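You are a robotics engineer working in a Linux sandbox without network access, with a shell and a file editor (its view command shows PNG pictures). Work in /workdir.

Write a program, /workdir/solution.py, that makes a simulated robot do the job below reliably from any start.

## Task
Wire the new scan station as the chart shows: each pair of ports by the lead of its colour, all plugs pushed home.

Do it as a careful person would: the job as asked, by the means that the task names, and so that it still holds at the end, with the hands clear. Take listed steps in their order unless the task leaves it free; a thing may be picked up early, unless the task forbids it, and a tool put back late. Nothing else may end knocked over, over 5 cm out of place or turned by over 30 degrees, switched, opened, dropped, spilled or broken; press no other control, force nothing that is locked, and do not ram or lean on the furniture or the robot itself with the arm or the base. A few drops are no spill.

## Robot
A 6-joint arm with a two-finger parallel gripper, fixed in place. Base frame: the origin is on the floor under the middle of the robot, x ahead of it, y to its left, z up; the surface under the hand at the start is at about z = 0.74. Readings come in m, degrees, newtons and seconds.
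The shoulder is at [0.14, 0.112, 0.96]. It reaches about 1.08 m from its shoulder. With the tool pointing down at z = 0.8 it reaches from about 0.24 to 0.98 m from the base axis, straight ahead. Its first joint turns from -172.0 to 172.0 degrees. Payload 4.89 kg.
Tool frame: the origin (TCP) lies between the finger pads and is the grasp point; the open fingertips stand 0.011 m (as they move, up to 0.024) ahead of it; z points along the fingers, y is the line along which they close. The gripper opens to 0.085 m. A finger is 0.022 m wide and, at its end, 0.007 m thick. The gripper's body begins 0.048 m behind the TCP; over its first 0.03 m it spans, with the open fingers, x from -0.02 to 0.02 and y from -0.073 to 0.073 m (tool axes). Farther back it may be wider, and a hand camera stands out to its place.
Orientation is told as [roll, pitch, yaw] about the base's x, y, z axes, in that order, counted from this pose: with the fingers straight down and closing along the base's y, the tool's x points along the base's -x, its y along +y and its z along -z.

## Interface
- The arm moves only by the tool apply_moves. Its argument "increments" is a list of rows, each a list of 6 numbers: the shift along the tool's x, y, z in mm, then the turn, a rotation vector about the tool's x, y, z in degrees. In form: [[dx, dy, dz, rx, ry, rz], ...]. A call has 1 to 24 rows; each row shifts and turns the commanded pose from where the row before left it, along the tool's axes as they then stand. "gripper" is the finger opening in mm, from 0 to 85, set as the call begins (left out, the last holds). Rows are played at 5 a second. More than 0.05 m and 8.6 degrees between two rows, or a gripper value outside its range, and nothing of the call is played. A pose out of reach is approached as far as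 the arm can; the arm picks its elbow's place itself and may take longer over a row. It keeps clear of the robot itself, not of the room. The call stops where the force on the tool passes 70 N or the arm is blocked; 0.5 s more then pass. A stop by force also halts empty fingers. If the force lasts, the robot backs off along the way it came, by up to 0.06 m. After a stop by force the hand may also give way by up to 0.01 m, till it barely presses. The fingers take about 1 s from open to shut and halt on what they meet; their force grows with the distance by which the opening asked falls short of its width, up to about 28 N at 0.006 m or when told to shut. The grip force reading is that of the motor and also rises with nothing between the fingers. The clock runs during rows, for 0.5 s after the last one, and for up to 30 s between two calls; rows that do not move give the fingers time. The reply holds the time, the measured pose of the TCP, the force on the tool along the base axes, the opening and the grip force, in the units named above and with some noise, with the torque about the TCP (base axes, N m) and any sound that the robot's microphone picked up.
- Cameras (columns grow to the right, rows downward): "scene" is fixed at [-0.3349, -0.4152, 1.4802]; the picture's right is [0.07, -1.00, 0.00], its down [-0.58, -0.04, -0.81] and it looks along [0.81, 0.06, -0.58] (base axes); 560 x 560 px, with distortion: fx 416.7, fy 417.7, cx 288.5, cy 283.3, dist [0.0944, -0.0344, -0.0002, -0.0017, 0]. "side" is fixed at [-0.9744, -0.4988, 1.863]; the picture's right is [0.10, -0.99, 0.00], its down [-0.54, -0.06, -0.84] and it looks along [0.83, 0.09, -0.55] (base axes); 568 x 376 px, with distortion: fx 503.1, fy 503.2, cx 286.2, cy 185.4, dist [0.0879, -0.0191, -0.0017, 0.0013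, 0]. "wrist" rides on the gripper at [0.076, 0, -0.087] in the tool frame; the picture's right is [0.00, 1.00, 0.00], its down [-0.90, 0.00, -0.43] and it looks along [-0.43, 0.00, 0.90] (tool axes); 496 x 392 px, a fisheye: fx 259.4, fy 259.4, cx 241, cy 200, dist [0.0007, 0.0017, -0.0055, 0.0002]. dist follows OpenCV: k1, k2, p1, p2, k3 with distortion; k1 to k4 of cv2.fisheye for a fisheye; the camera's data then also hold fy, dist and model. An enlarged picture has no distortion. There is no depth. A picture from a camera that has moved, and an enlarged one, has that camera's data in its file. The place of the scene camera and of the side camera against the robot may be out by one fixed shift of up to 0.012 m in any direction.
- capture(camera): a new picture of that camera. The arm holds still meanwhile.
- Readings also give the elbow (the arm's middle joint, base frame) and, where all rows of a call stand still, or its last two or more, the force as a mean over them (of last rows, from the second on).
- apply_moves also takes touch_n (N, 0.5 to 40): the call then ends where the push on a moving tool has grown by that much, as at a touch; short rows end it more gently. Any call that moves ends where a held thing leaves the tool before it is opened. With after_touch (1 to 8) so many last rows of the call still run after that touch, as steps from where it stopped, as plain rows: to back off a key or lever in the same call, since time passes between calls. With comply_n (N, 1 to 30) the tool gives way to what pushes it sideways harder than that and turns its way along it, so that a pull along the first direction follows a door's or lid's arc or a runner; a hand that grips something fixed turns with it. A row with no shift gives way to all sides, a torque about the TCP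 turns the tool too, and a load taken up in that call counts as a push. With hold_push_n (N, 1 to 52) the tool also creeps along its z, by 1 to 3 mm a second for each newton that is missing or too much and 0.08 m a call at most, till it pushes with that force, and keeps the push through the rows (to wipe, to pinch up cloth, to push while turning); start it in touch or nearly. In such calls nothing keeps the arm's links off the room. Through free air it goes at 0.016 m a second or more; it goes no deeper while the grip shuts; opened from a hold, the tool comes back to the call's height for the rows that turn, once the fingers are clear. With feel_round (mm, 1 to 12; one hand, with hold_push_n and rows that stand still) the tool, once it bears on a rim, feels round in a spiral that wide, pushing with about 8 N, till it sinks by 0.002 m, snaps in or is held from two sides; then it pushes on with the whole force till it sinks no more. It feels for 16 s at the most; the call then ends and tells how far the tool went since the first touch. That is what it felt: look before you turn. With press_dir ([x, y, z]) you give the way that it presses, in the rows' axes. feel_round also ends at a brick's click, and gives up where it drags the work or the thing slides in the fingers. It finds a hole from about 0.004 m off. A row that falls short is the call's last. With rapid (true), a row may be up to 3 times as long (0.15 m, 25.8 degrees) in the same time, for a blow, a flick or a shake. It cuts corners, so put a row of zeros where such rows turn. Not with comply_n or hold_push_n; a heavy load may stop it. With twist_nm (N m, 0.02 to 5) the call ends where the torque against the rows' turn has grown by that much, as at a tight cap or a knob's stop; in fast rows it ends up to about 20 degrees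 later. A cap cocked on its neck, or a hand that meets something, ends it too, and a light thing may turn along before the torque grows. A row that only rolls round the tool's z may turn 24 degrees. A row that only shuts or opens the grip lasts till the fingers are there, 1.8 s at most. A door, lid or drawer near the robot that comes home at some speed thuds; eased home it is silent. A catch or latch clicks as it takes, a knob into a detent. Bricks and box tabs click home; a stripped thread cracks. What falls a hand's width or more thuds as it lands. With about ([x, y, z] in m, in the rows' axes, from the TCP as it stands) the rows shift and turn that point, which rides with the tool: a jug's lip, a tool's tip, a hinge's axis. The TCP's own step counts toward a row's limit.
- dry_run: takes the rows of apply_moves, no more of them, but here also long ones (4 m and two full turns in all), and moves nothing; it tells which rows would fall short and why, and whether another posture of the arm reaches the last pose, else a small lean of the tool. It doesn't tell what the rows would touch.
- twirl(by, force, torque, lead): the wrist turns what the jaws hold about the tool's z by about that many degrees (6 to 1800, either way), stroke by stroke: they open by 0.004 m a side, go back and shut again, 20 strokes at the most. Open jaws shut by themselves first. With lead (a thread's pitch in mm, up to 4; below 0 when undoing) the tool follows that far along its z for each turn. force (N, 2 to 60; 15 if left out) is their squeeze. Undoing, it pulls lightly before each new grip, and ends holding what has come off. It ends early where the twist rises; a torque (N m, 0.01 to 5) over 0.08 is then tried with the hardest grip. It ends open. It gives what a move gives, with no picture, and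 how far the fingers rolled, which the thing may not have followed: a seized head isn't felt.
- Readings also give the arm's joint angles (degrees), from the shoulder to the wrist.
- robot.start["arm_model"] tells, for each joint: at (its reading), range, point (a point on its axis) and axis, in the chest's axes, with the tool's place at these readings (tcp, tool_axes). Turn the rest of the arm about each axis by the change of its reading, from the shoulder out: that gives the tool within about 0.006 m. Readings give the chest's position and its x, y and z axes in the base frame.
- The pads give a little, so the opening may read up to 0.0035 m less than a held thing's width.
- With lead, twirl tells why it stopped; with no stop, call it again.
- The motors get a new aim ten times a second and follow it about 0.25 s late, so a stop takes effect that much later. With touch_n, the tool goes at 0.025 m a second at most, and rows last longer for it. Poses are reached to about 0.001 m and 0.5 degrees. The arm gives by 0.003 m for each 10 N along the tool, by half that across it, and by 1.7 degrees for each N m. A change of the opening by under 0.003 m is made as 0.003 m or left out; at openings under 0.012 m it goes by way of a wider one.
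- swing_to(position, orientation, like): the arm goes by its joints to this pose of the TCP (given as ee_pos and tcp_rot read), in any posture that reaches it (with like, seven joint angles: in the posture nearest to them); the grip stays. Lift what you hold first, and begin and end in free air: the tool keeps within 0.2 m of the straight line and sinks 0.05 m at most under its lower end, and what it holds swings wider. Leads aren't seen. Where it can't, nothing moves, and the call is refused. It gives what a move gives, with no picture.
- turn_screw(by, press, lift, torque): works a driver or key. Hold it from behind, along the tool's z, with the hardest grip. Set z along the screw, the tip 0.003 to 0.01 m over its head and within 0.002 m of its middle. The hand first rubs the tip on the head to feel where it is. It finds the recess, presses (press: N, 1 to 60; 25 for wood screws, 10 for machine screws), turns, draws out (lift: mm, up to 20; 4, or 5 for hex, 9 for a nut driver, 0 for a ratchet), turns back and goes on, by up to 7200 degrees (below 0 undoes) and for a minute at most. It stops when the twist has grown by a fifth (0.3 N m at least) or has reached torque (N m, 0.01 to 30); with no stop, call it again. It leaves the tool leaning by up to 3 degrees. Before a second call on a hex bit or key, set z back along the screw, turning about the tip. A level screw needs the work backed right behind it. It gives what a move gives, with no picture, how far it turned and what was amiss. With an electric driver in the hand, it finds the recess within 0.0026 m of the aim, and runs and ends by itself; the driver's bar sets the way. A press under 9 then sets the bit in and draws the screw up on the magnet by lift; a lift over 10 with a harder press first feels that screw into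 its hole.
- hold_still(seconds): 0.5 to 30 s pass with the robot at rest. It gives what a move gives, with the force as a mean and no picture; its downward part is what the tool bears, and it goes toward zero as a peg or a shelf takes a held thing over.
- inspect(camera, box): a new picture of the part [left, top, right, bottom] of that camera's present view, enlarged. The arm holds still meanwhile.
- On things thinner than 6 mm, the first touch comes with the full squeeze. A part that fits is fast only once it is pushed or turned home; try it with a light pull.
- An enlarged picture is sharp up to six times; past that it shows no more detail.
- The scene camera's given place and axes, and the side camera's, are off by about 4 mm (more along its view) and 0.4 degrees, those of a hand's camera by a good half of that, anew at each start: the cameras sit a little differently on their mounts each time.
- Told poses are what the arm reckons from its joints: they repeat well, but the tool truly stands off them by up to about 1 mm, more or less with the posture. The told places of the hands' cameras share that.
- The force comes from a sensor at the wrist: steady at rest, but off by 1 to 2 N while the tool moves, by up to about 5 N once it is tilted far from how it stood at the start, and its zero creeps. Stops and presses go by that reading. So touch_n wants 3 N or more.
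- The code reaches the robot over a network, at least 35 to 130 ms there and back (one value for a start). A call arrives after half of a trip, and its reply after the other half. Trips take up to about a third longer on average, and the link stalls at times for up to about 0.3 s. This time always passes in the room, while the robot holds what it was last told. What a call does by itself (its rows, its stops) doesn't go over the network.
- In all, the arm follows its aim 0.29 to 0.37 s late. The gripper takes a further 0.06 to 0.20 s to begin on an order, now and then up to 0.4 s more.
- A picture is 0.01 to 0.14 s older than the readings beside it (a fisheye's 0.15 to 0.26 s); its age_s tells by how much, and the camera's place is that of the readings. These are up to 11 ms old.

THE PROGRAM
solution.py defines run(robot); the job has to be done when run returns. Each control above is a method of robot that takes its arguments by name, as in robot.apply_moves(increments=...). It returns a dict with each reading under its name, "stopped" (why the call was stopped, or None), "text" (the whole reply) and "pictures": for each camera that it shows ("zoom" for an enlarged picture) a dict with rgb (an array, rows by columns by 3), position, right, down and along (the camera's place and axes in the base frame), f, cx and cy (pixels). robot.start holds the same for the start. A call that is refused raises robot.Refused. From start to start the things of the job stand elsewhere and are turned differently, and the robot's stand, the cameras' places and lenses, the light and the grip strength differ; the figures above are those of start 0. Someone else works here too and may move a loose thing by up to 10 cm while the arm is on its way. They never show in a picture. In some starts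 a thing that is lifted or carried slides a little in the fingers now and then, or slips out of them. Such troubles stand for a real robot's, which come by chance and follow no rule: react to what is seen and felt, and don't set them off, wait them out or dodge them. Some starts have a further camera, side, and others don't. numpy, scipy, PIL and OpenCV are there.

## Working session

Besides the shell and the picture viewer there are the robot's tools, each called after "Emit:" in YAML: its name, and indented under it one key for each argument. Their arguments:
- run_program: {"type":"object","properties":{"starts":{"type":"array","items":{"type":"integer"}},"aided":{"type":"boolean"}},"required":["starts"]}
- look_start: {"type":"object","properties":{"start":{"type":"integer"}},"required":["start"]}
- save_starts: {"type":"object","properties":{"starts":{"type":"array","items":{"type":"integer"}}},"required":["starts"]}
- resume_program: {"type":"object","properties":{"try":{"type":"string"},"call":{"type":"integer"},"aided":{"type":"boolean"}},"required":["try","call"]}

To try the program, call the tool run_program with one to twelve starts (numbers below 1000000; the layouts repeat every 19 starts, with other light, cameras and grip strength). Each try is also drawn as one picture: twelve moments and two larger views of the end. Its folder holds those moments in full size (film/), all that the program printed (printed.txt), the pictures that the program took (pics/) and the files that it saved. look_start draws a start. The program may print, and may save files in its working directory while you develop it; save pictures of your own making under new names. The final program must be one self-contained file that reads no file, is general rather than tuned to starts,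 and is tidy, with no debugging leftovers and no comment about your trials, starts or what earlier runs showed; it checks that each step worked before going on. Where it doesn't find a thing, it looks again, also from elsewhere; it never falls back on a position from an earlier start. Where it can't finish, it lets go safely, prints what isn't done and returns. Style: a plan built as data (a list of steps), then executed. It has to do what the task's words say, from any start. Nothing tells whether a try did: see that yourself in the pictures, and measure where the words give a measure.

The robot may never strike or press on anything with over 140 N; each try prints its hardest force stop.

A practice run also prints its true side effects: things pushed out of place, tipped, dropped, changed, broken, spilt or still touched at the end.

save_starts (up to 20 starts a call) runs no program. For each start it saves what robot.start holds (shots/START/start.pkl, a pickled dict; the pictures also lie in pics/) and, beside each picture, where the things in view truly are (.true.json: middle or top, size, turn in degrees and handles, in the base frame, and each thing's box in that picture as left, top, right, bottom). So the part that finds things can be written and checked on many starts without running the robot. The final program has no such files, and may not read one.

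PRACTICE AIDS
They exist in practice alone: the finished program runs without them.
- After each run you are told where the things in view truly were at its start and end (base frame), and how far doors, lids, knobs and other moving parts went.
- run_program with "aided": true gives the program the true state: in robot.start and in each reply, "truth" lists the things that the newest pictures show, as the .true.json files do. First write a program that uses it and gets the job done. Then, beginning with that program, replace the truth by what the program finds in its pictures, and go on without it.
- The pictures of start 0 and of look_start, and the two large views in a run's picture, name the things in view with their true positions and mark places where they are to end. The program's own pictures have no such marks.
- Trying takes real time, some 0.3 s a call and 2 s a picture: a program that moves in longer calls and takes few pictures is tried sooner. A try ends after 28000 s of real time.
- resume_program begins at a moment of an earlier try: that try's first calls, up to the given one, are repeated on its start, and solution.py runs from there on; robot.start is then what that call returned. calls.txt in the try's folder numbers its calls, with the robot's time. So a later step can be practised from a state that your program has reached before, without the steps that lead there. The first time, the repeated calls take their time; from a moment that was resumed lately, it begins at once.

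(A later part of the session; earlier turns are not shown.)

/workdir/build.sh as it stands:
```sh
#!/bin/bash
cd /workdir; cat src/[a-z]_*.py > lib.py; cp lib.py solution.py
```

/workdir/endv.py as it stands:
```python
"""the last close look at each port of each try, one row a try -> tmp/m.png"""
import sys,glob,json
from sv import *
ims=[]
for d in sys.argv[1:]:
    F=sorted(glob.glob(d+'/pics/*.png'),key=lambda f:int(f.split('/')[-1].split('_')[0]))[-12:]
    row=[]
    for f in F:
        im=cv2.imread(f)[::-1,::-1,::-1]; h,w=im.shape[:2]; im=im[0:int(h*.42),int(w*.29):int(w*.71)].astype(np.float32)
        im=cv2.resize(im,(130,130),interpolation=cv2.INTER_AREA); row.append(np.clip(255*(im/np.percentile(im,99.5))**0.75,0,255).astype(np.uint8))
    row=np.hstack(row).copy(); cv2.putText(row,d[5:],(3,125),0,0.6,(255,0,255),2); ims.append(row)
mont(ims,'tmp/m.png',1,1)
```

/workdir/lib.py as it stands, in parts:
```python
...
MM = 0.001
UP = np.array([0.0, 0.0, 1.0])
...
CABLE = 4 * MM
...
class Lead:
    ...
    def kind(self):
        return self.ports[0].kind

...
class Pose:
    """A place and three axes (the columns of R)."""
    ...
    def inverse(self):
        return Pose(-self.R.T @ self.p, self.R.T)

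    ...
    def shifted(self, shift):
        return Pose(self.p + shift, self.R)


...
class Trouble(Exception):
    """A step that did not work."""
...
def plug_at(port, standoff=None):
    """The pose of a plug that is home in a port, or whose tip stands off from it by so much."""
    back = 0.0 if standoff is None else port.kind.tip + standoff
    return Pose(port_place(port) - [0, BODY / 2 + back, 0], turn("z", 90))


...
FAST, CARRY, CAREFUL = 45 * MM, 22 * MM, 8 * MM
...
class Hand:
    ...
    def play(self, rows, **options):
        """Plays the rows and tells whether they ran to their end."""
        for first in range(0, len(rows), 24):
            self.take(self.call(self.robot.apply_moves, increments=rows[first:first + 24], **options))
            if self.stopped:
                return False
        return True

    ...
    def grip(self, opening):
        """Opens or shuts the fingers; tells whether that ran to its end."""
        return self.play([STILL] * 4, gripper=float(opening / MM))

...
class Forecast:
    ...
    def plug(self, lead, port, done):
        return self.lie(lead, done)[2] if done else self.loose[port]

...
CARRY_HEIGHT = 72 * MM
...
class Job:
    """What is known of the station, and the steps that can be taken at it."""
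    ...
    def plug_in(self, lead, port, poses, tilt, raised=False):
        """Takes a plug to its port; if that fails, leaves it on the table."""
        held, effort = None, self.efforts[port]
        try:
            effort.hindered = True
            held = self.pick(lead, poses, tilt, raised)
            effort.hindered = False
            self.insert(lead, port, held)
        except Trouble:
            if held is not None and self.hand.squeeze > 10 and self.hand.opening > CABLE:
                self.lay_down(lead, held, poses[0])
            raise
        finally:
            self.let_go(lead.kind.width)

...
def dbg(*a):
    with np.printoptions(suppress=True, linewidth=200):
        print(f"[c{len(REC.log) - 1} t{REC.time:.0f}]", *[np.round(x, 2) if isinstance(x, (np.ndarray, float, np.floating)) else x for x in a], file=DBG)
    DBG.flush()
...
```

View /workdir/tmp/m.png

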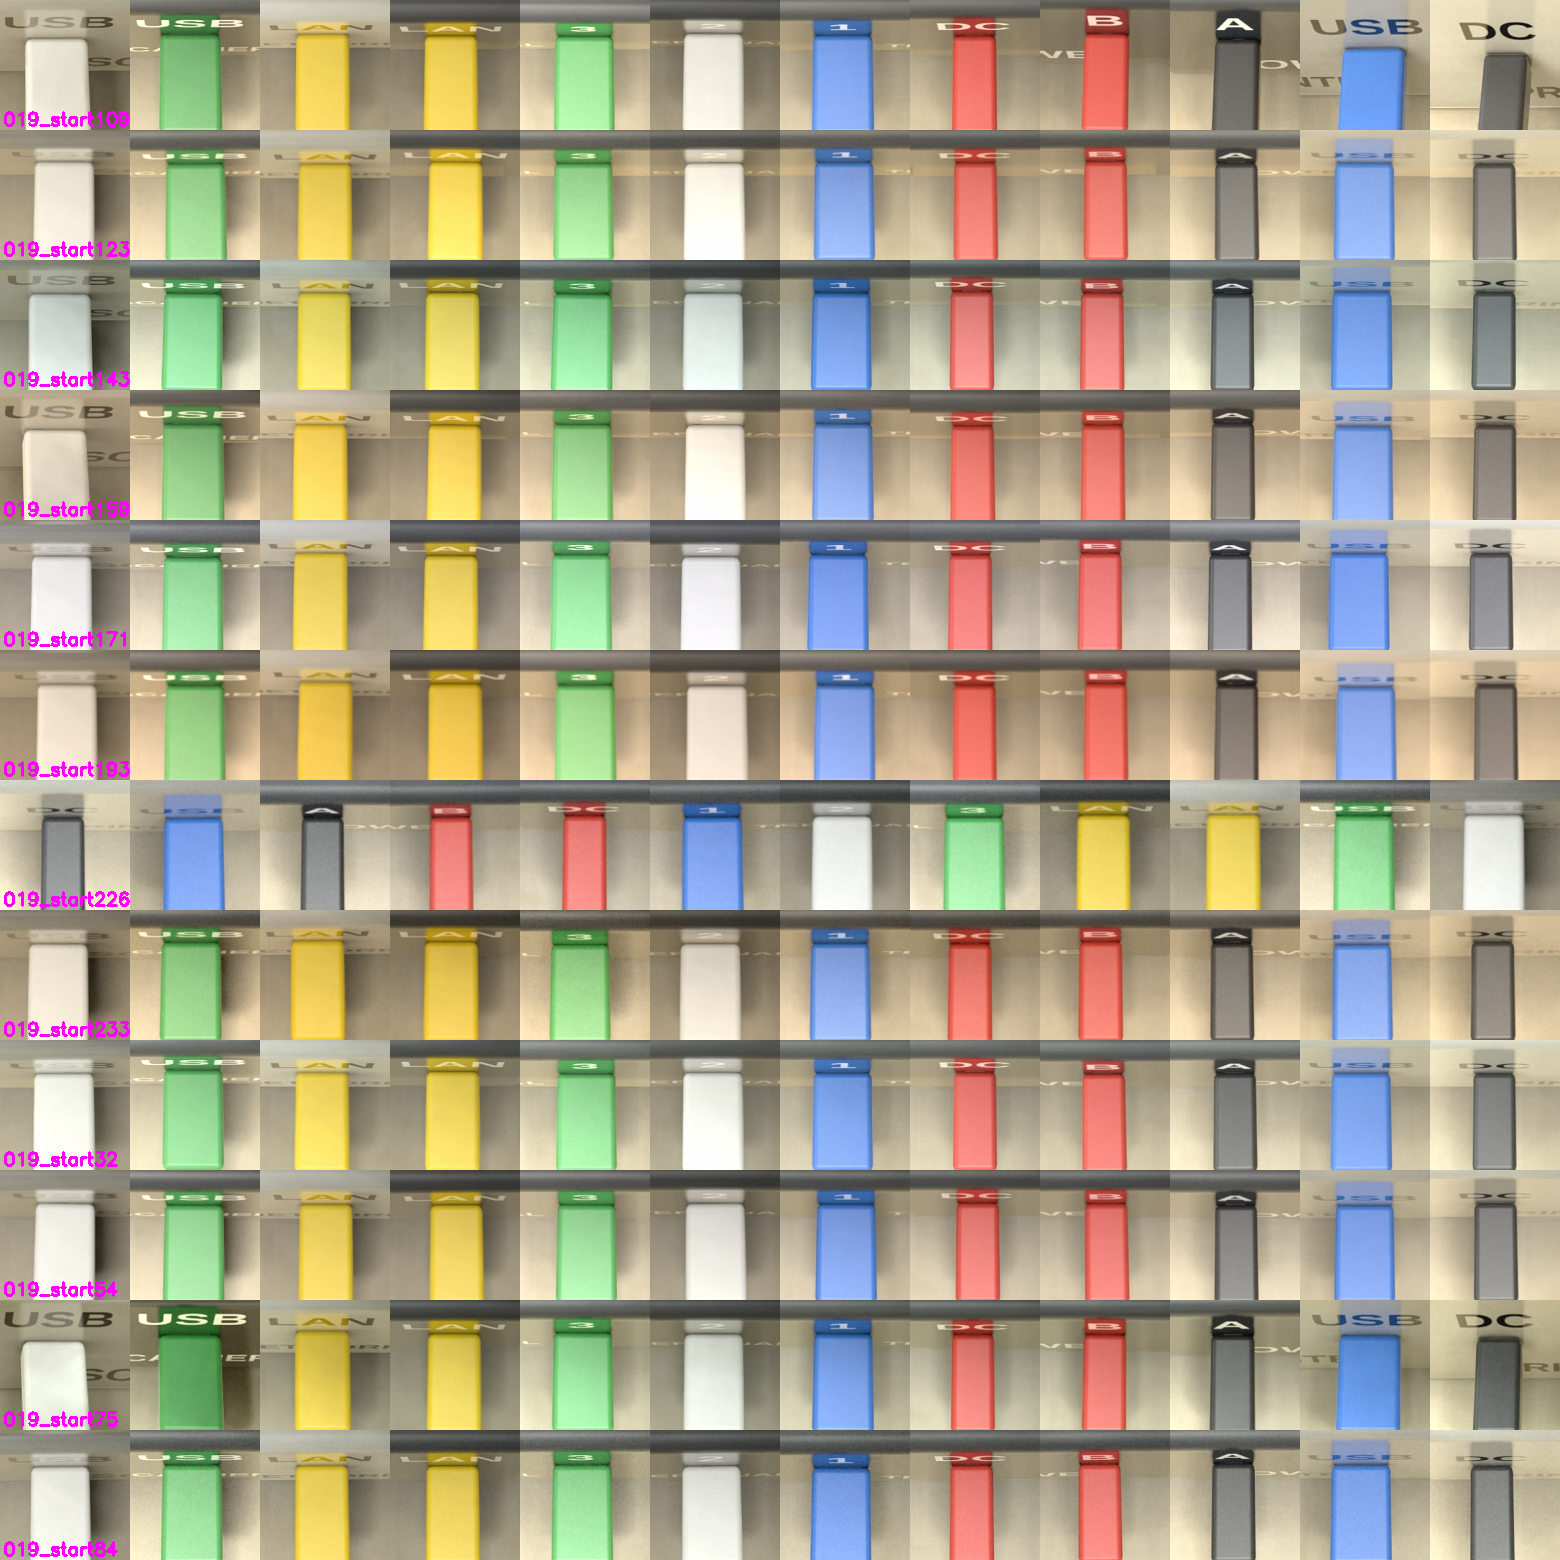

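View /workdir/runs/019_start143/film.png

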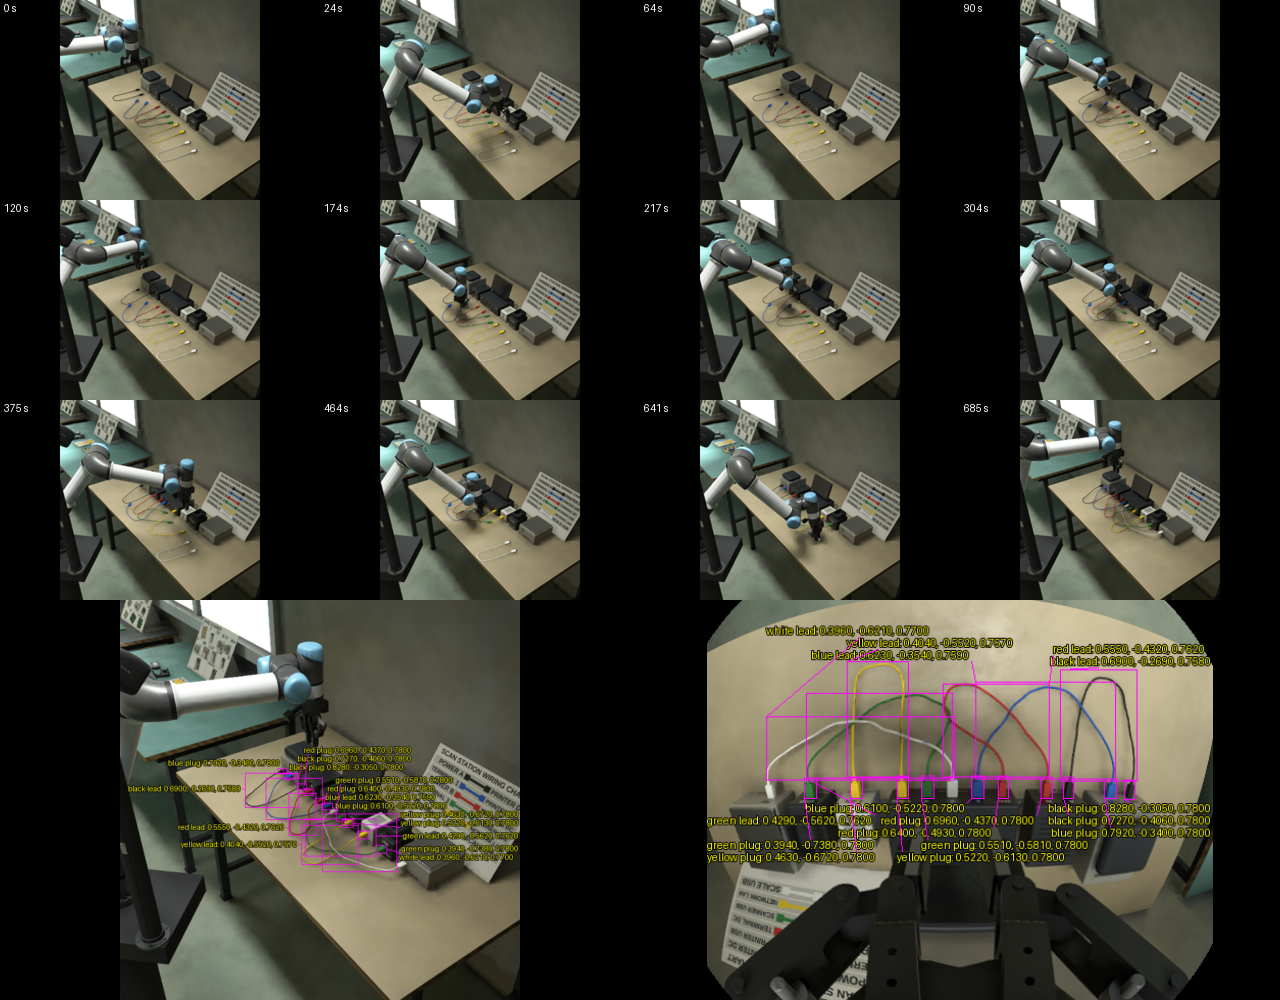

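```bash
cd /workdir && cp -r src src_019 && python3 - <<'E'
s=open('src/m_main.py').read()
s=s.replace("if held is not None and self.hand.squeeze > 10 and self.hand.opening > CABLE:","if held is not None and self.hand.squeeze > 10 and self.hand.opening > CABLE / 2:")
open('src/m_main.py','w').write(s)
E
./build.sh; cat > tmp/inject.py <<'E'

# practice harness: lets a plug fall part of the way through its first carry
_insert = Job.insert
_dropped = set()
def _dropping(self, lead, port, held):
    hand = self.hand
    rng = np.random.default_rng(int(abs(hand.pose.p[0]) * 1e7))
    if port not in _dropped and rng.random() < 0.45:
        _dropped.add(port)
        goal = plug_at(port, 16 * MM); plug = hand.pose * held
        back = plug.shifted([0, min(0, -45 * MM - plug.p[1]), 0])
        over = Pose(np.array([goal.p[0], min(goal.p[1], -60 * MM), CARRY_HEIGHT]), goal.R)
        rows = hand.rows([pose * held.inverse() for pose in (back, back.shifted(UP * (CARRY_HEIGHT - back.p[2])), over, goal)], CARRY)
        hand.play(rows[:int(rng.integers(3, len(rows) + 1))])
        hand.grip(lead.kind.width + 12 * MM)
        dbg(" tug", "DROPPED at", (hand.pose * held).p / MM)
        raise Trouble("practice drop")
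    _dropped.add(port)
    _insert(self, lead, port, held)
Job.insert = _dropping
E
cat lib.py tmp/inject.py > solution.py
```

```text
(no output)
```

Emit:
run_program:
  starts: [1,2,4,6,11,12,15,16]

```text
start 1: the program ran to its end; ended at 860 s after 500 calls; force stops 0; side effects: none; picture: runs/020_start1/film.png
truly, at the start (base frame, m): black lead middle [0.663, -0.06, 0.742]; black plug middle [0.796, -0.067, 0.746], turned -110.0 degrees; black plug middle [0.768, -0.142, 0.746], turned -110.0 degrees; blue lead middle [0.689, -0.193, 0.742]; blue plug middle [0.808, -0.252, 0.745], turned -134.0 degrees; blue plug middle [0.753, -0.31, 0.745], turned -134.0 degrees; red lead middle [0.564, -0.244, 0.743]; red plug middle [0.661, -0.336, 0.746], turned -151.0 degrees; red plug middle [0.591, -0.375, 0.746], turned -151.0 degrees; green lead middle [0.504, -0.371, 0.742]; green plug middle [0.632, -0.426, 0.745], turned -141.0 degrees; green plug middle [0.57, -0.476, 0.745], turned -141.0 degrees; yellow lead middle [0.362, -0.398, 0.743]; yellow plug middle [0.465, -0.485, 0.747], turned -148.0 degrees; yellow plug middle [0.397, -0.528, 0.747], turned -148.0 degrees; white lead middle [0.26, -0.664, 0.742]
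truly, at the end (base frame, m): black lead middle [0.794, -0.164, 0.759]; black plug middle [0.934, -0.198, 0.78], turned -135.0 degrees; black plug middle [0.833, -0.3, 0.779], turned -135.0 degrees; blue lead middle [0.73, -0.247, 0.759]; blue plug middle [0.899, -0.234, 0.78], turned -135.0 degrees; blue plug middle [0.716, -0.416, 0.78], turned -135.0 degrees; red lead middle [0.689, -0.267, 0.76]; red plug middle [0.802, -0.331, 0.78], turned -135.0 degrees; red plug middle [0.746, -0.387, 0.78], turned -135.0 degrees; green lead middle [0.489, -0.481, 0.76]; green plug middle [0.657, -0.475, 0.78], turned -135.0 degrees; green plug middle [0.5, -0.632, 0.78], turned -135.0 degrees; yellow lead middle [0.514, -0.442, 0.758]; yellow plug middle [0.628, -0.507, 0.78], turned -135.0 degrees; yellow plug middle [0.569, -0.566, 0.78], turned -135.0 degrees; white lead middle [0.501, -0.514, 0.771]
Trying again: practice drop.
Trying again: practice drop.
Trying again: practice drop.
Trying again: practice drop.
Trying again: the yellow plug has slid in the fingers.
Trying again: practice drop.
All plugs are home.

start 2: the program ran to its end; ended at 795 s after 474 calls; force stops 0; side effects: none; picture: runs/020_start2/film.png
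truly, at the start (base frame, m): black lead middle [0.612, -0.093, 0.743]; black plug middle [0.719, -0.174, 0.746], turned -145.0 degrees; black plug middle [0.653, -0.221, 0.746], turned -145.0 degrees; blue lead middle [0.457, -0.182, 0.742]; blue plug middle [0.538, -0.288, 0.745], turned -160.0 degrees; blue plug middle [0.463, -0.315, 0.745], turned -160.0 degrees; red lead middle [0.306, -0.328, 0.743]; red plug middle [0.43, -0.379, 0.746], turned -130.0 degrees; red plug middle [0.379, -0.44, 0.746], turned -130.0 degrees; green lead middle [0.274, -0.517, 0.742]; green plug middle [0.398, -0.533, 0.745], turned -106.0 degrees; green plug middle [0.376, -0.61, 0.745], turned -106.0 degrees; yellow lead middle [0.17, -0.538, 0.743]; yellow plug middle [0.291, -0.6, 0.747], turned -134.0 degrees; yellow plug middle [0.235, -0.657, 0.747], turned -134.0 degrees; white lead middle [0.056, -0.574, 0.742]
truly, at the end (base frame, m): black lead middle [0.586, -0.231, 0.76]; black plug middle [0.722, -0.269, 0.78], turned -135.0 degrees; black plug middle [0.62, -0.37, 0.78], turned -135.0 degrees; blue lead middle [0.518, -0.317, 0.76]; blue plug middle [0.686, -0.304, 0.78], turned -135.0 degrees; blue plug middle [0.504, -0.487, 0.78], turned -135.0 degrees; red lead middle [0.471, -0.343, 0.759]; red plug middle [0.589, -0.402, 0.78], turned -135.0 degrees; red plug middle [0.534, -0.457, 0.78], turned -135.0 degrees; green lead middle [0.292, -0.537, 0.759]; green plug middle [0.444, -0.546, 0.78], turned -135.0 degrees; green plug middle [0.288, -0.702, 0.78], turned -135.0 degrees; yellow lead middle [0.301, -0.514, 0.758]; yellow plug middle [0.416, -0.577, 0.78], turned -135.0 degrees; yellow plug middle [0.357, -0.637, 0.78], turned -135.0 degrees;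 white lead middle [0.289, -0.585, 0.77]
Trying again: practice drop.
Trying again: practice drop.
Trying again: practice drop.
Trying again: practice drop.
All plugs are home.

start 4: the program ran to its end; ended at 1009 s after 601 calls; force stops 0; side effects: none; picture: runs/020_start4/film.png
truly, at the start (base frame, m): black lead middle [0.592, -0.02, 0.743]; black plug middle [0.671, -0.127, 0.746], turned -161.0 degrees; black plug middle [0.595, -0.154, 0.746], turned -161.0 degrees; blue lead middle [0.454, -0.252, 0.742]; blue plug middle [0.586, -0.264, 0.745], turned -107.0 degrees; blue plug middle [0.565, -0.317, 0.745], turned -105.0 degrees; red lead middle [0.394, -0.301, 0.744]; red plug middle [0.507, -0.374, 0.746], turned -138.0 degrees; red plug middle [0.445, -0.422, 0.746], turned -142.0 degrees; green lead middle [0.341, -0.407, 0.742]; green plug middle [0.441, -0.495, 0.745], turned -149.0 degrees; green plug middle [0.373, -0.536, 0.745], turned -149.0 degrees; yellow lead middle [0.267, -0.509, 0.743]; yellow plug middle [0.369, -0.597, 0.747], turned -148.0 degrees; yellow plug middle [0.301, -0.639, 0.747], turned -148.0 degrees; white lead middle [0.034, -0.572, 0.742]
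truly, at the end (base frame, m): black lead middle [0.622, -0.195, 0.762]; black plug middle [0.757, -0.234, 0.78], turned -135.0 degrees; black plug middle [0.656, -0.335, 0.78], turned -135.0 degrees; blue lead middle [0.553, -0.296, 0.767]; blue plug middle [0.539, -0.452, 0.78], turned -135.0 degrees; blue plug middle [0.721, -0.269, 0.78], turned -134.0 degrees; red lead middle [0.533, -0.289, 0.758]; red plug middle [0.625, -0.366, 0.78], turned -135.0 degrees; red plug middle [0.569, -0.422, 0.78], turned -135.0 degrees; green lead middle [0.319, -0.508, 0.76]; green plug middle [0.479, -0.511, 0.78], turned -135.0 degrees; green plug middle [0.323, -0.667, 0.78], turned -135.0 degrees; yellow lead middle [0.339, -0.476, 0.759]; yellow plug middle [0.451, -0.542, 0.78], turned -135.0 degrees; yellow plug middle [0.392, -0.602, 0.78], turned -135.0 degrees; white lead middle [0.324, -0.55, 0.77]
Trying again: practice drop.
Trying again: practice drop.
Trying again: practice drop.
Trying again: practice drop.
Trying again: there is no room to grip the blue plug.
Trying again: practice drop.
Trying again: practice drop.
Trying again: practice drop.
All plugs are home.

start 6: the program ran to its end; ended at 781 s after 466 calls; force stops 0; side effects: none; picture: runs/020_start6/film.png
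truly, at the start (base frame, m): black lead middle [0.662, -0.062, 0.743]; black plug middle [0.784, -0.118, 0.746], turned -132.0 degrees; black plug middle [0.73, -0.178, 0.746], turned -132.0 degrees; blue lead middle [0.435, -0.172, 0.742]; blue plug middle [0.55, -0.239, 0.745], turned -138.0 degrees; blue plug middle [0.491, -0.293, 0.745], turned -138.0 degrees; red lead middle [0.427, -0.334, 0.743]; red plug middle [0.556, -0.362, 0.746], turned -120.0 degrees; red plug middle [0.516, -0.431, 0.746], turned -120.0 degrees; green lead middle [0.307, -0.324, 0.742]; green plug middle [0.429, -0.377, 0.745], turned -131.0 degrees; green plug middle [0.377, -0.437, 0.745], turned -131.0 degrees; yellow lead middle [0.305, -0.483, 0.743]; yellow plug middle [0.44, -0.479, 0.747], turned -106.0 degrees; yellow plug middle [0.418, -0.556, 0.747], turned -106.0 degrees; white lead middle [0.134, -0.588, 0.742]
truly, at the end (base frame, m): black lead middle [0.653, -0.164, 0.758]; black plug middle [0.792, -0.199, 0.78], turned -135.0 degrees; black plug middle [0.691, -0.3, 0.78], turned -135.0 degrees; blue lead middle [0.582, -0.254, 0.759]; blue plug middle [0.757, -0.234, 0.78], turned -134.0 degrees; blue plug middle [0.575, -0.416, 0.78], turned -135.0 degrees; red lead middle [0.551, -0.267, 0.759]; red plug middle [0.66, -0.331, 0.78], turned -135.0 degrees; red plug middle [0.604, -0.387, 0.78], turned -135.0 degrees; green lead middle [0.358, -0.47, 0.759]; green plug middle [0.515, -0.476, 0.78], turned -135.0 degrees; green plug middle [0.359, -0.632, 0.78], turned -135.0 degrees; yellow lead middle [0.364, -0.45, 0.758]; yellow plug middle [0.487, -0.507, 0.78], turned -135.0 degrees; yellow plug middle [0.428, -0.566, 0.78], turned -135.0 degrees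; white lead middle [0.36, -0.515, 0.77]
Trying again: practice drop.
Trying again: practice drop.
Trying again: practice drop.
All plugs are home.

start 11: the program ran to its end; ended at 859 s after 547 calls; force stops 0; side effects: none; picture: runs/020_start11/film.png
truly, at the start (base frame, m): black lead middle [0.55, -0.016, 0.743]; black plug middle [0.676, -0.078, 0.746], turned -131.0 degrees; black plug middle [0.597, -0.141, 0.746], turned -139.0 degrees; blue lead middle [0.578, -0.079, 0.743]; blue plug middle [0.666, -0.176, 0.745], turned -153.0 degrees; blue plug middle [0.593, -0.214, 0.745], turned -156.0 degrees; red lead middle [0.485, -0.178, 0.743]; red plug middle [0.577, -0.274, 0.746], turned -153.0 degrees; red plug middle [0.506, -0.31, 0.746], turned -153.0 degrees; green lead middle [0.348, -0.298, 0.742]; green plug middle [0.471, -0.349, 0.745], turned -130.0 degrees; green plug middle [0.419, -0.411, 0.745], turned -130.0 degrees; yellow lead middle [0.274, -0.413, 0.743]; yellow plug middle [0.397, -0.47, 0.747], turned -132.0 degrees; yellow plug middle [0.343, -0.529, 0.747], turned -132.0 degrees; white lead middle [0.155, -0.444, 0.742]
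truly, at the end (base frame, m): black lead middle [0.653, -0.094, 0.759]; black plug middle [0.792, -0.128, 0.78], turned -135.0 degrees; black plug middle [0.691, -0.229, 0.78], turned -135.0 degrees; blue lead middle [0.587, -0.177, 0.762]; blue plug middle [0.757, -0.163, 0.78], turned -135.0 degrees; blue plug middle [0.575, -0.345, 0.78], turned -135.0 degrees; red lead middle [0.551, -0.193, 0.759]; red plug middle [0.66, -0.26, 0.78], turned -135.0 degrees; red plug middle [0.604, -0.316, 0.78], turned -135.0 degrees; green lead middle [0.357, -0.399, 0.759]; green plug middle [0.515, -0.405, 0.78], turned -135.0 degrees; green plug middle [0.359, -0.561, 0.78], turned -135.0 degrees; yellow lead middle [0.368, -0.376, 0.758]; yellow plug middle [0.487, -0.436, 0.78], turned -135.0 degrees; yellow plug middle [0.427, -0.495, 0.78], turned -135.0 degrees; white lead middle [0.359, -0.444, 0.77]
Trying again: practice drop.
Trying again: practice drop.
Trying again: practice drop.
Trying again: practice drop.
Trying again: practice drop.
All plugs are home.

start 12: the program ran to its end; ended at 985 s after 588 calls; force stops 0; side effects: none; picture: runs/020_start12/film.png
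truly, at the start (base frame, m): black lead middle [0.691, -0.124, 0.743]; black plug middle [0.825, -0.13, 0.746], turned -110.0 degrees; black plug middle [0.797, -0.205, 0.746], turned -110.0 degrees; blue lead middle [0.638, -0.257, 0.742]; blue plug middle [0.771, -0.271, 0.745], turned -114.0 degrees; blue plug middle [0.739, -0.344, 0.745], turned -114.0 degrees; red lead middle [0.515, -0.36, 0.743]; red plug middle [0.648, -0.365, 0.746], turned -108.0 degrees; red plug middle [0.621, -0.44, 0.746], turned -109.0 degrees; green lead middle [0.416, -0.384, 0.743]; green plug middle [0.533, -0.446, 0.746], turned -140.0 degrees; green plug middle [0.475, -0.504, 0.745], turned -137.0 degrees; yellow lead middle [0.279, -0.437, 0.742]; yellow plug middle [0.41, -0.469, 0.747], turned -121.0 degrees; yellow plug middle [0.369, -0.537, 0.747], turned -121.0 degrees; white lead middle [0.217, -0.641, 0.742]
truly, at the end (base frame, m): black lead middle [0.759, -0.199, 0.76]; black plug middle [0.899, -0.234, 0.78], turned -135.0 degrees; black plug middle [0.797, -0.335, 0.78], turned -135.0 degrees; blue lead middle [0.694, -0.283, 0.76]; blue plug middle [0.863, -0.269, 0.78], turned -135.0 degrees; blue plug middle [0.681, -0.451, 0.78], turned -135.0 degrees; red lead middle [0.633, -0.395, 0.768]; red plug middle [0.766, -0.366, 0.78], turned -134.0 degrees; red plug middle [0.71, -0.422, 0.78], turned -136.0 degrees; green lead middle [0.463, -0.514, 0.758]; green plug middle [0.621, -0.511, 0.78], turned -135.0 degrees; green plug middle [0.465, -0.667, 0.78], turned -135.0 degrees; yellow lead middle [0.465, -0.535, 0.767]; yellow plug middle [0.593, -0.542, 0.78], turned -135.0 degrees; yellow plug middle [0.533, -0.602, 0.78], turned -135.0 degrees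; white lead middle [0.465, -0.55, 0.772]
Trying again: practice drop.
Trying again: practice drop.
Trying again: practice drop.
All plugs are home.

start 15: the program ran to its end; ended at 917 s after 566 calls; force stops 0; side effects: none; picture: runs/020_start15/film.png
truly, at the start (base frame, m): black lead middle [0.071, 0.771, 0.743]; black plug middle [0.191, 0.828, 0.746], turned -82.0 degrees; black plug middle [0.202, 0.749, 0.746], turned -82.0 degrees; blue lead middle [0.174, 0.543, 0.743]; blue plug middle [0.248, 0.653, 0.745], turned -51.0 degrees; blue plug middle [0.298, 0.59, 0.746], turned -51.0 degrees; red lead middle [0.286, 0.578, 0.743]; red plug middle [0.347, 0.697, 0.746], turned -44.0 degrees; red plug middle [0.404, 0.641, 0.746], turned -44.0 degrees; green lead middle [0.432, 0.361, 0.742]; green plug middle [0.443, 0.494, 0.745], turned -22.0 degrees; green plug middle [0.517, 0.463, 0.745], turned -22.0 degrees; yellow lead middle [0.509, 0.247, 0.743]; yellow plug middle [0.512, 0.382, 0.747], turned -18.0 degrees; yellow plug middle [0.588, 0.357, 0.747], turned -18.0 degrees; white lead middle [0.608, 0.143, 0.742]
truly, at the end (base frame, m): black lead middle [0.196, 0.692, 0.759]; black plug middle [0.234, 0.828, 0.78], turned -45.0 degrees; black plug middle [0.335, 0.727, 0.78], turned -45.0 degrees; blue lead middle [0.281, 0.624, 0.761]; blue plug middle [0.269, 0.792, 0.78], turned -45.0 degrees; blue plug middle [0.451, 0.61, 0.78], turned -45.0 degrees; red lead middle [0.312, 0.574, 0.758]; red plug middle [0.366, 0.696, 0.78], turned -45.0 degrees; red plug middle [0.422, 0.64, 0.78], turned -45.0 degrees; green lead middle [0.506, 0.391, 0.76]; green plug middle [0.511, 0.55, 0.78], turned -45.0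 degrees; green plug middle [0.667, 0.394, 0.78], turned -45.0 degrees; yellow lead middle [0.494, 0.393, 0.757]; yellow plug middle [0.542, 0.522, 0.78], turned -45.0 degrees; yellow plug middle [0.602, 0.463, 0.78], turned -45.0 degrees; white lead middle [0.551, 0.395, 0.77]
Trying again: practice drop.
Trying again: practice drop.
Trying again: practice drop.
Trying again: practice drop.
Trying again: practice drop.
Trying again: practice drop.
Trying again: practice drop.
Trying again: practice drop.
All plugs are home.

start 16: the program ran to its end; ended at 783 s after 479 calls; force stops 0; side effects: none; picture: runs/020_start16/film.png
truly, at the start (base frame, m): black lead middle [0.657, -0.118, 0.743]; black plug middle [0.761, -0.201, 0.746], turned -146.0 degrees; black plug middle [0.694, -0.246, 0.746], turned -146.0 degrees; blue lead middle [0.448, -0.271, 0.742]; blue plug middle [0.581, -0.257, 0.745], turned -101.0 degrees; blue plug middle [0.565, -0.335, 0.745], turned -101.0 degrees; red lead middle [0.36, -0.389, 0.743]; red plug middle [0.483, -0.442, 0.746], turned -131.0 degrees; red plug middle [0.43, -0.502, 0.746], turned -130.0 degrees; green lead middle [0.261, -0.394, 0.743]; green plug middle [0.395, -0.43, 0.745], turned -121.0 degrees; green plug middle [0.34, -0.494, 0.745], turned -122.0 degrees; yellow lead middle [0.135, -0.582, 0.745]; yellow plug middle [0.266, -0.577, 0.747], turned -109.0 degrees; yellow plug middle [0.252, -0.657, 0.747], turned -106.0 degrees; white lead middle [0.129, -0.593, 0.743]
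truly, at the end (base frame, m): black lead middle [0.618, -0.2, 0.758]; black plug middle [0.757, -0.234, 0.78], turned -135.0 degrees; black plug middle [0.656, -0.335, 0.78], turned -135.0 degrees; blue lead middle [0.552, -0.283, 0.76]; blue plug middle [0.721, -0.269, 0.78], turned -135.0 degrees; blue plug middle [0.539, -0.452, 0.78], turned -135.0 degrees; red lead middle [0.511, -0.303, 0.759]; red plug middle [0.625, -0.366, 0.78], turned -135.0 degrees; red plug middle [0.569, -0.422, 0.78], turned -135.0 degrees; green lead middle [0.364, -0.498, 0.759]; green plug middle [0.48, -0.511, 0.78], turned -135.0 degrees; green plug middle [0.323, -0.667, 0.78], turned -135.0 degrees; yellow lead middle [0.36, -0.488, 0.759]; yellow plug middle [0.451, -0.542, 0.78], turned -135.0 degrees; yellow plug middle [0.392, -0.602, 0.78], turned -135.0 degrees; white lead middle [0.327, -0.548, 0.769]
Trying again: practice drop.
Trying again: practice drop.
Trying again: practice drop.
Trying again: practice drop.
All plugs are home.
```

```bash
cd /workdir && ./build.sh; python3 summ.py runs/020_* | grep -v "TROUBLE practice\|landed False \[ *-\?0\.\|'tilt', 0, 'room'" | cut -c1-170; python3 endv.py runs/020_*
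```

```text
020_start1 yel gre gre blu blu red blu red red bla bla bla yel yel yel yel whi whi whi  | gaps 0.2 1.06 | min support [0.95, 0.87, 0.76] | snaps 16
   c35 yellow TERMINAL LAN [ 184. -144. 7: drawn False [ 0.41 -0.12 -0.63] [ 0.5 -0.49 0.1 ]
   c137 blue TERMINAL 1 [-144. -62. 5.5]: tug DROPPED at [-41.64 -49.68 56.57]
   c155 red POWER B [ -59. -109. 6.5]: tug DROPPED at [-130.73 -83.97 72.21]
   c165 blue TERMINAL 1 [-73. -22. 5.5]: room 28 0.63 (grips=2, tugs=[], moves=0, )
   c279 black PRINTER DC [-347. -201. 6.5]: tug DROPPED at [-340.89 -136.84 71.25]
   c325 yellow TERMINAL LAN [ 172. -107. 7: tug DROPPED at [ 166.99 -129.1 72.22]
   c343 yellow TERMINAL LAN [ 166. -119. 7: held [-7.56 -0.05 -0.07] [ 0. 0. -0.6] 0.76
   c347 yellow TERMINAL LAN [ 166. -119. 7: TROUBLE the yellow plug has slid in the fingers
   c447 white SCALE USB [336. -73. 5.5]: tug DROPPED at [343.89 -68.85 72.21]
   c459 white SCALE USB [329. -62. 5.5]: close [329.91 -62.47 5.81] [31.8 7. 0.1] 0.99
   c477 white SCALE USB [329. -62. 5.5]: in port SCALE USB [-0.06 0.57 0. ] [89.1 0. 0. ] 1.0
020_start11 blu bla blu blu blu blu bla bla bla yel yel gre gre red red red whi whi whi blu  | gaps 0.61 1.64 | min support [0.93, 0.85, 0.91] | snaps 18
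   c76 black POWER A [-202. -142. 6.5]: tug DROPPED at [-206.74 -50.34 55.71]
   c86 blue TERMINAL 1 [-120. -64. 5.5]: room 28 -3.3 (grips=1, tugs=[], moves=0, )
   c110 blue TERMINAL 1 [-158. -65. 5.5]: tug DROPPED at [-41.78 -59.94 72.31]
   c120 blue TERMINAL 1 [-31. -53. 5.5]: room 28 -1.44 (grips=2, tugs=[1], moves=0, )
   c120 blue TERMINAL 1 [-31. -53. 5.5]: tug (3, -60, -30, 'lift', 7, 'tilt', 24, 'room', 1.4, 'gain', 9.6, 'worth', 7.4, 0)
   c200 black PRINTER DC [-317. -115. 6.5]: tug DROPPED at [-312.71 -136.75 51.03]
   c255 yellow TERMINAL LAN [172. -53. 7.]: in port TERMINAL LAN [-0.16 1.34 0. ] [90.2 0. 0. ] 1.0
   c282 yellow NETWORK LAN [252. -48. 7.]: in port NETWORK LAN [-0.75 1.42 0. ] [90.1 0. 0. ] 1.0
   c337 green SCANNER USB [114. -78. 5.5]: in port SCANNER USB [-0.66 1.38 0. ] [89.8 0. 0. ] 1.0
   c382 red TERMINAL DC [-19. -87. 6.5]: tug DROPPED at [-84.27 -40.71 39.46]
   c392 red TERMINAL DC [-80. -37. 6.5]: room 20 2.18 (grips=2, tugs=[], moves=0, )
   c454 white SCALE USB [ 318. -143. 5.5]: tug DROPPED at [360.15 -61.22 71.67]
   c483 white SCALE USB [342. -57. 5.5]: in port SCALE USB [-0.96 1.6 0. ] [89.4 0. 0. ] 0.99
   c487 white SCALE USB [342. -57. 5.5]: in port NETWORK LAN [-0.58 1.33 0. ] [89.9 0. 0. ] 1.0
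   c489 white SCALE USB [342. -57. 5.5]: in port TERMINAL LAN [-0.59 1.33 0. ] [90. 0. 0.] 1.0
   c495 white SCALE USB [342. -57. 5.5]: in port TERMINAL 1 [-0.44 1.64 0. ] [89.7 0. 0. ] 1.0
   c503 white SCALE USB [342. -57. 5.5]: in port PRINTER USB [0.79 0.61 0. ] [92.2 0. 0. ] 1.0
   c517 blue PRINTER USB reseat: push 3.05 [-0.55 -7.92 1.6 ] {'pop'}
   c518 blue PRINTER USB reseat: push 5.62 [ -1.38 -14.71 2.7 ] {'pop'}
   c519 blue PRINTER USB reseat: push 9.68 [ 0.53 -17.18 3.4 ] {'pop', 'snap'}
   c538 blue PRINTER USB reseat: in port TERMINAL 3 [-0.11 1.32 0. ] [90.1 0. 0. ] 1.0
   c542 blue PRINTER USB reseat: in port NETWORK LAN [-0.35 1.33 0. ] [90. 0. 0.] 1.0
   c544 blue PRINTER USB reseat: in port SCANNER USB [-0.52 1.35 0. ] [89.5 0. 0. ] 1.0
   c546 blue PRINTER USB reseat: in port SCALE USB [-1.03 1.38 0. ] [89.4 0. 0. ] 1.0
020_start12 gre gre red red red blu blu blu blu red blu blu blu bla bla bla yel yel whi whi whi gre  | gaps 0.39 0.97 | min support [0.9, 0.85, 0.95] | snaps 21
   c84 red TERMINAL DC [-10. -56. 6.5]: room 12 0.17 (grips=1, tugs=[], moves=0, )
   c84 red TERMINAL DC [-10. -56. 6.5]: tug (0, 0, 30, 'lift', 28, 'tilt', 24, 'room', 2.0, 'gain', 12.0, 'worth', 14.3, 0)
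   c153 blue TERMINAL 1 [-161. -49. 5.5]: tug DROPPED at [-63.78 -61.2 72.68]
   c171 blue PRINTER USB [-235. -79. 5.5]: tug DROPPED at [-300.51 -59.74 71.21]
   c181 blue TERMINAL 1 [-44. -59. 5.5]: room None -inf (grips=2, tugs=[], moves=0, )
   c181 blue TERMINAL 1 [-44. -59. 5.5]: tug (1, -60, 15, 'lift', 7, 'tilt', 12, 'room', 4.8, 'gain', 12.0, 'worth', 13.5, 0)
   c197 blue TERMINAL 1 [-50. -82. 5.5]: room 12 -5.96 (grips=2, tugs=[1], moves=0, )
   c280 blue TERMINAL 1 [-131. -67. 5.5]: room 28 -8.59 (grips=2, tugs=[1, 2], moves=0, )
   c330 black POWER A [-299. -106. 6.5]: room 28 -0.6 (grips=1, tugs=[], moves=0, )
   c464 white SCALE USB [417. -75. 5.5]: tug DROPPED at [359.88 -49.42 56.25]
   c525 white SCALE USB [296. -94. 5.5]: in port SCANNER USB [-1.35 0.4 0. ] [87. 0. 0.] 1.0
   c537 white SCALE USB [296. -94. 5.5]: in port TERMINAL DC [-0.57 0.47 0. ] [89. 0. 0.] 1.0
   c539 white SCALE USB [296. -94. 5.5]: in port POWER B [0.11 0.75 0. ] [91.4 0. 0. ] 1.0
   c557 green SCANNER USB reseat: push 2.96 [ 0.79 -4.74 -0.9 ] {'pop'}
   c558 green SCANNER USB reseat: push 5.57 [ -1.18 -13.23 0.9 ] {'pop'}
   c559 green SCANNER USB reseat: push 9.95 [ -0.68 -13.01 -0.5 ] {'pop', 'snap'}
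   c579 green SCANNER USB reseat: in port TERMINAL DC [-0.59 0.45 0. ] [89. 0. 0.] 1.0
   c581 green SCANNER USB reseat: in port POWER B [0.2 0.67 0. ] [91.3 0. 0. ] 1.0
020_start15 blu red red blu red red bla bla bla bla bla gre yel gre gre gre yel yel whi whi whi whi whi  | gaps 0.53 1.3 | min support [0.94, 0.78, 0.97] | snaps 18
   c66 red TERMINAL DC [-97. -25. 6.5]: tug DROPPED at [-84.11 -49.78 56.4 ]
   c139 red POWER B [-180. -27. 6.5]: tug DROPPED at [-179.17 -48.32 72.83]
   c186 black PRINTER DC [-380. -43. 6.5]: tug DROPPED at [-372.21 -60.25 72.25]
   c231 black POWER A [-314. -91. 6.5]: tug DROPPED at [-282.93 -94.9 72.33]
   c241 black POWER A [-261. -77. 6.5]: room 12 -1.39 (grips=2, tugs=[], moves=0, )
   c265 black POWER A [-235. -91. 6.5]: held [0.48 0.31 0.87] [-0.1 8.5 0.1] 0.97
   c315 yellow NETWORK LAN [233. -97. 7.]: close [233.32 -97.77 7.03] [116.7 0. -0.2] 0.78
   c321 yellow NETWORK LAN [233. -97. 7.]: tug DROPPED at [197.92 -82.64 72.12]
   c339 green SCANNER USB [107. -71. 5.5]: tug DROPPED at [157.7 -82.05 72.17]
   c349 green SCANNER USB [166. -65. 5.5]: room None -inf (grips=2, tugs=[], moves=0, )
   c395 yellow NETWORK LAN [195. -81. 7.]: close [194.58 -81.35 6.99] [118.8 0.1 -0.2] 0.79
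   c421 yellow TERMINAL LAN [ 155. -132. 7: close [ 156.88 -131.54 7.12] [95.9 0.1 -0.1] 0.82
   c455 white SCALE USB [ 410. -100. 5.5]: tug DROPPED at [ 415.26 -121.52 71.77]
   c498 white TERMINAL 2 [ 330. -115. 5.5]: tug DROPPED at [ 268.87 -121.77 72.34]
   c508 white TERMINAL 2 [ 249. -102. 5.5]: room 28 -6.46 (grips=2, tugs=[], moves=0, )
020_start16 bla blu bla bla blu blu red red yel yel yel gre gre gre gre gre whi whi  | gaps 0.34 1.45 | min support [0.82, 0.94, 0.92] | snaps 19
   c81 black PRINTER DC [-375. -33. 6.5]: tug DROPPED at [-350.03 -50.24 55.77]
   c177 red POWER B [-10. -60. 6.5]: room 20 1.55 (grips=1, tugs=[], moves=0, )
   c194 red POWER B [-10. -60. 6.5]: in port POWER B [-0.02 1.45 0. ] [89.9 0. 0. ] 1.0
   c239 yellow TERMINAL LAN [ 240. -120. 7: tug DROPPED at [ 84.33 -42.38 40.48]
   c304 green TERMINAL 3 [ -86. -124. 5.5]: above [ -85.31 -122.51 5.5 ] [111.7 0. 0. ] 0.82 moved [0.69 1.49 0. ]
   c304 green TERMINAL 3 [ -86. -124. 5.5]: room 28 -10.76 (grips=1, tugs=[], moves=0, )
   c329 green SCANNER USB [ 126. -123. 5.5: tug DROPPED at [ 156.97 -123.41 71.54]
   c364 green TERMINAL 3 [ -15. -201. 5.5]: room 28 0.59 (grips=1, tugs=[5], moves=0, )
   c372 green TERMINAL 3 [ -15. -201. 5.5]: tug DROPPED at [ 30.14 -98.37 72.22]
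   c409 white TERMINAL 2 [386. -64. 5.5]: room 28 2.02 (grips=1, tugs=[], moves=0, )
   c429 white TERMINAL 2 [386. -64. 5.5]: in port TERMINAL 2 [0.26 0.38 0. ] [91.1 0. 0. ] 0.98
   c466 white SCALE USB [ 354. -159. 5.5]: in port TERMINAL 2 [0.11 0.63 0. ] [91.2 0. 0. ] 0.99
020_start2 red red red blu blu bla bla bla gre gre gre yel yel yel yel whi whi whi  | gaps 0.57 1.55 | min support [0.78, 0.81, 0.95] | snaps 17
   c65 red TERMINAL DC [ 13. -132. 6.5]: tug DROPPED at [ -13.13 -135.29 72.23]
   c162 black POWER A [-336. -96. 6.5]: tug DROPPED at [-226.76 -67.74 71.63]
   c192 black PRINTER DC [-413. -81. 6.5]: in port PRINTER DC [0.09 1.55 0. ] [89.9 0. 0. ] 1.0
   c256 green SCANNER USB [134. -18. 5.5]: room None -inf (grips=1, tugs=[], moves=0, )
   c305 yellow TERMINAL LAN [189. -87. 7.]: tug DROPPED at [101.58 -68.2 72.91]
   c317 yellow TERMINAL LAN [106. -55. 7.]: close [105.99 -54.42 7.06] [101.7 0.3 -0.1] 0.81
   c342 yellow NETWORK LAN [268. -84. 7.]: room 28 -3.32 (grips=1, tugs=[], moves=0, )
   c358 yellow NETWORK LAN [300. -96. 7.]: above [299.98 -98.72 7. ] [50.5 0. 0. ] 0.78 moved [-0.02 -2.72 0. ]
   c395 white SCALE USB [ 387. -146. 5.5]: tug DROPPED at [ 385.54 -166.9 50.77]
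020_start4 blu gre red red red gre yel yel yel gre yel blu bla blu blu blu blu blu blu blu bla bla whi whi whi  | gaps 0.46 1.12 | min support [0.86, 0.85, 0.95] | snaps 
   c56 green TERMINAL 3 [ 58. -53. 5.5]: tug DROPPED at [ 52.42 -73.92 50.28]
   c74 red POWER B [-74. -92. 6.5]: tug DROPPED at [-162.5 -49.78 56.32]
   c176 yellow TERMINAL LAN [181. -33. 7.]: tug DROPPED at [120.15 -57.68 71.64]
   c222 yellow NETWORK LAN [260. -51. 7.]: tug DROPPED at [188.82 -63.43 72.18]
   c288 blue TERMINAL 1 [-211. -113. 5.5]: room 28 -1.61 (grips=1, tugs=[], moves=1, )
   c333 blue TERMINAL 1 [-219. -197. 5.5]: room 20 -4.96 (grips=1, tugs=[2], moves=1, )
   c349 blue TERMINAL 1 [-221. -155. 5.5]: room 28 -4.93 (grips=1, tugs=[2, 0], moves=1, )
   c367 blue TERMINAL 1 [-315. -125. 5.5]: room None -inf (grips=1, tugs=[2, 0, 0], moves=1, )
   c367 blue TERMINAL 1 [-315. -125. 5.5]: TROUBLE there is no room to grip the blue plug
   c375 blue TERMINAL 1 [-316. -125. 5.5]: room None -inf (grips=2, tugs=[2, 0, 0], moves=1, )
   c427 blue PRINTER USB [-226. -155. 5.5]: tug DROPPED at [-214.15 -147.84 71.82]
   c439 blue PRINTER USB [-205. -135. 5.5]: close [-206.22 -134.65 5.75] [176.9 7.5 0.4] 1.0
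   c474 black POWER A [-291. -185. 6.5]: tug DROPPED at [-206.05 -60.6 71.48]
   c486 black POWER A [-204. -58. 6.5]: close [-204.37 -58.27 9.38] [65.6 16.6 0.5] 1.0
   c520 white SCALE USB [ 421. -153. 5.5]: tug DROPPED at [ 406.3 -141.82 71.91]
020_start6 bla bla bla red blu blu red red red red yel yel gre gre whi whi whi  | gaps 0.42 1.15 | min support [0.93, 0.86, 0.92] | snaps 17
   c66 black PRINTER DC [-400. -74. 6.5]: tug DROPPED at [-360.38 -68.84 71.4 ]
   c139 blue PRINTER USB [-149. -156. 5.5]: held [-0.74 0.32 -0.13] [ 0.1 -2.8 -0.2] 0.96
   c195 red TERMINAL DC [ 10. -45. 6.5]: tug DROPPED at [-64.28 -61.44 72.26]
   c205 red TERMINAL DC [-66. -55. 6.5]: room 28 -5.97 (grips=2, tugs=[], moves=0, )
   c222 red TERMINAL DC [ -86. -123. 6.5]: room 12 -3.16 (grips=2, tugs=[4], moves=0, )
   c293 yellow NETWORK LAN [169. -27. 7.]: room 20 3.61 (grips=1, tugs=[], moves=0, )
   c413 white SCALE USB [330. -91. 5.5]: tug DROPPED at [343.49 -72.94 71.34]
   c431 white SCALE USB [334. -68. 5.5]: held [0.2 0.02 0.2 ] [-0.4 -2.6 -0.4] 0.98
```

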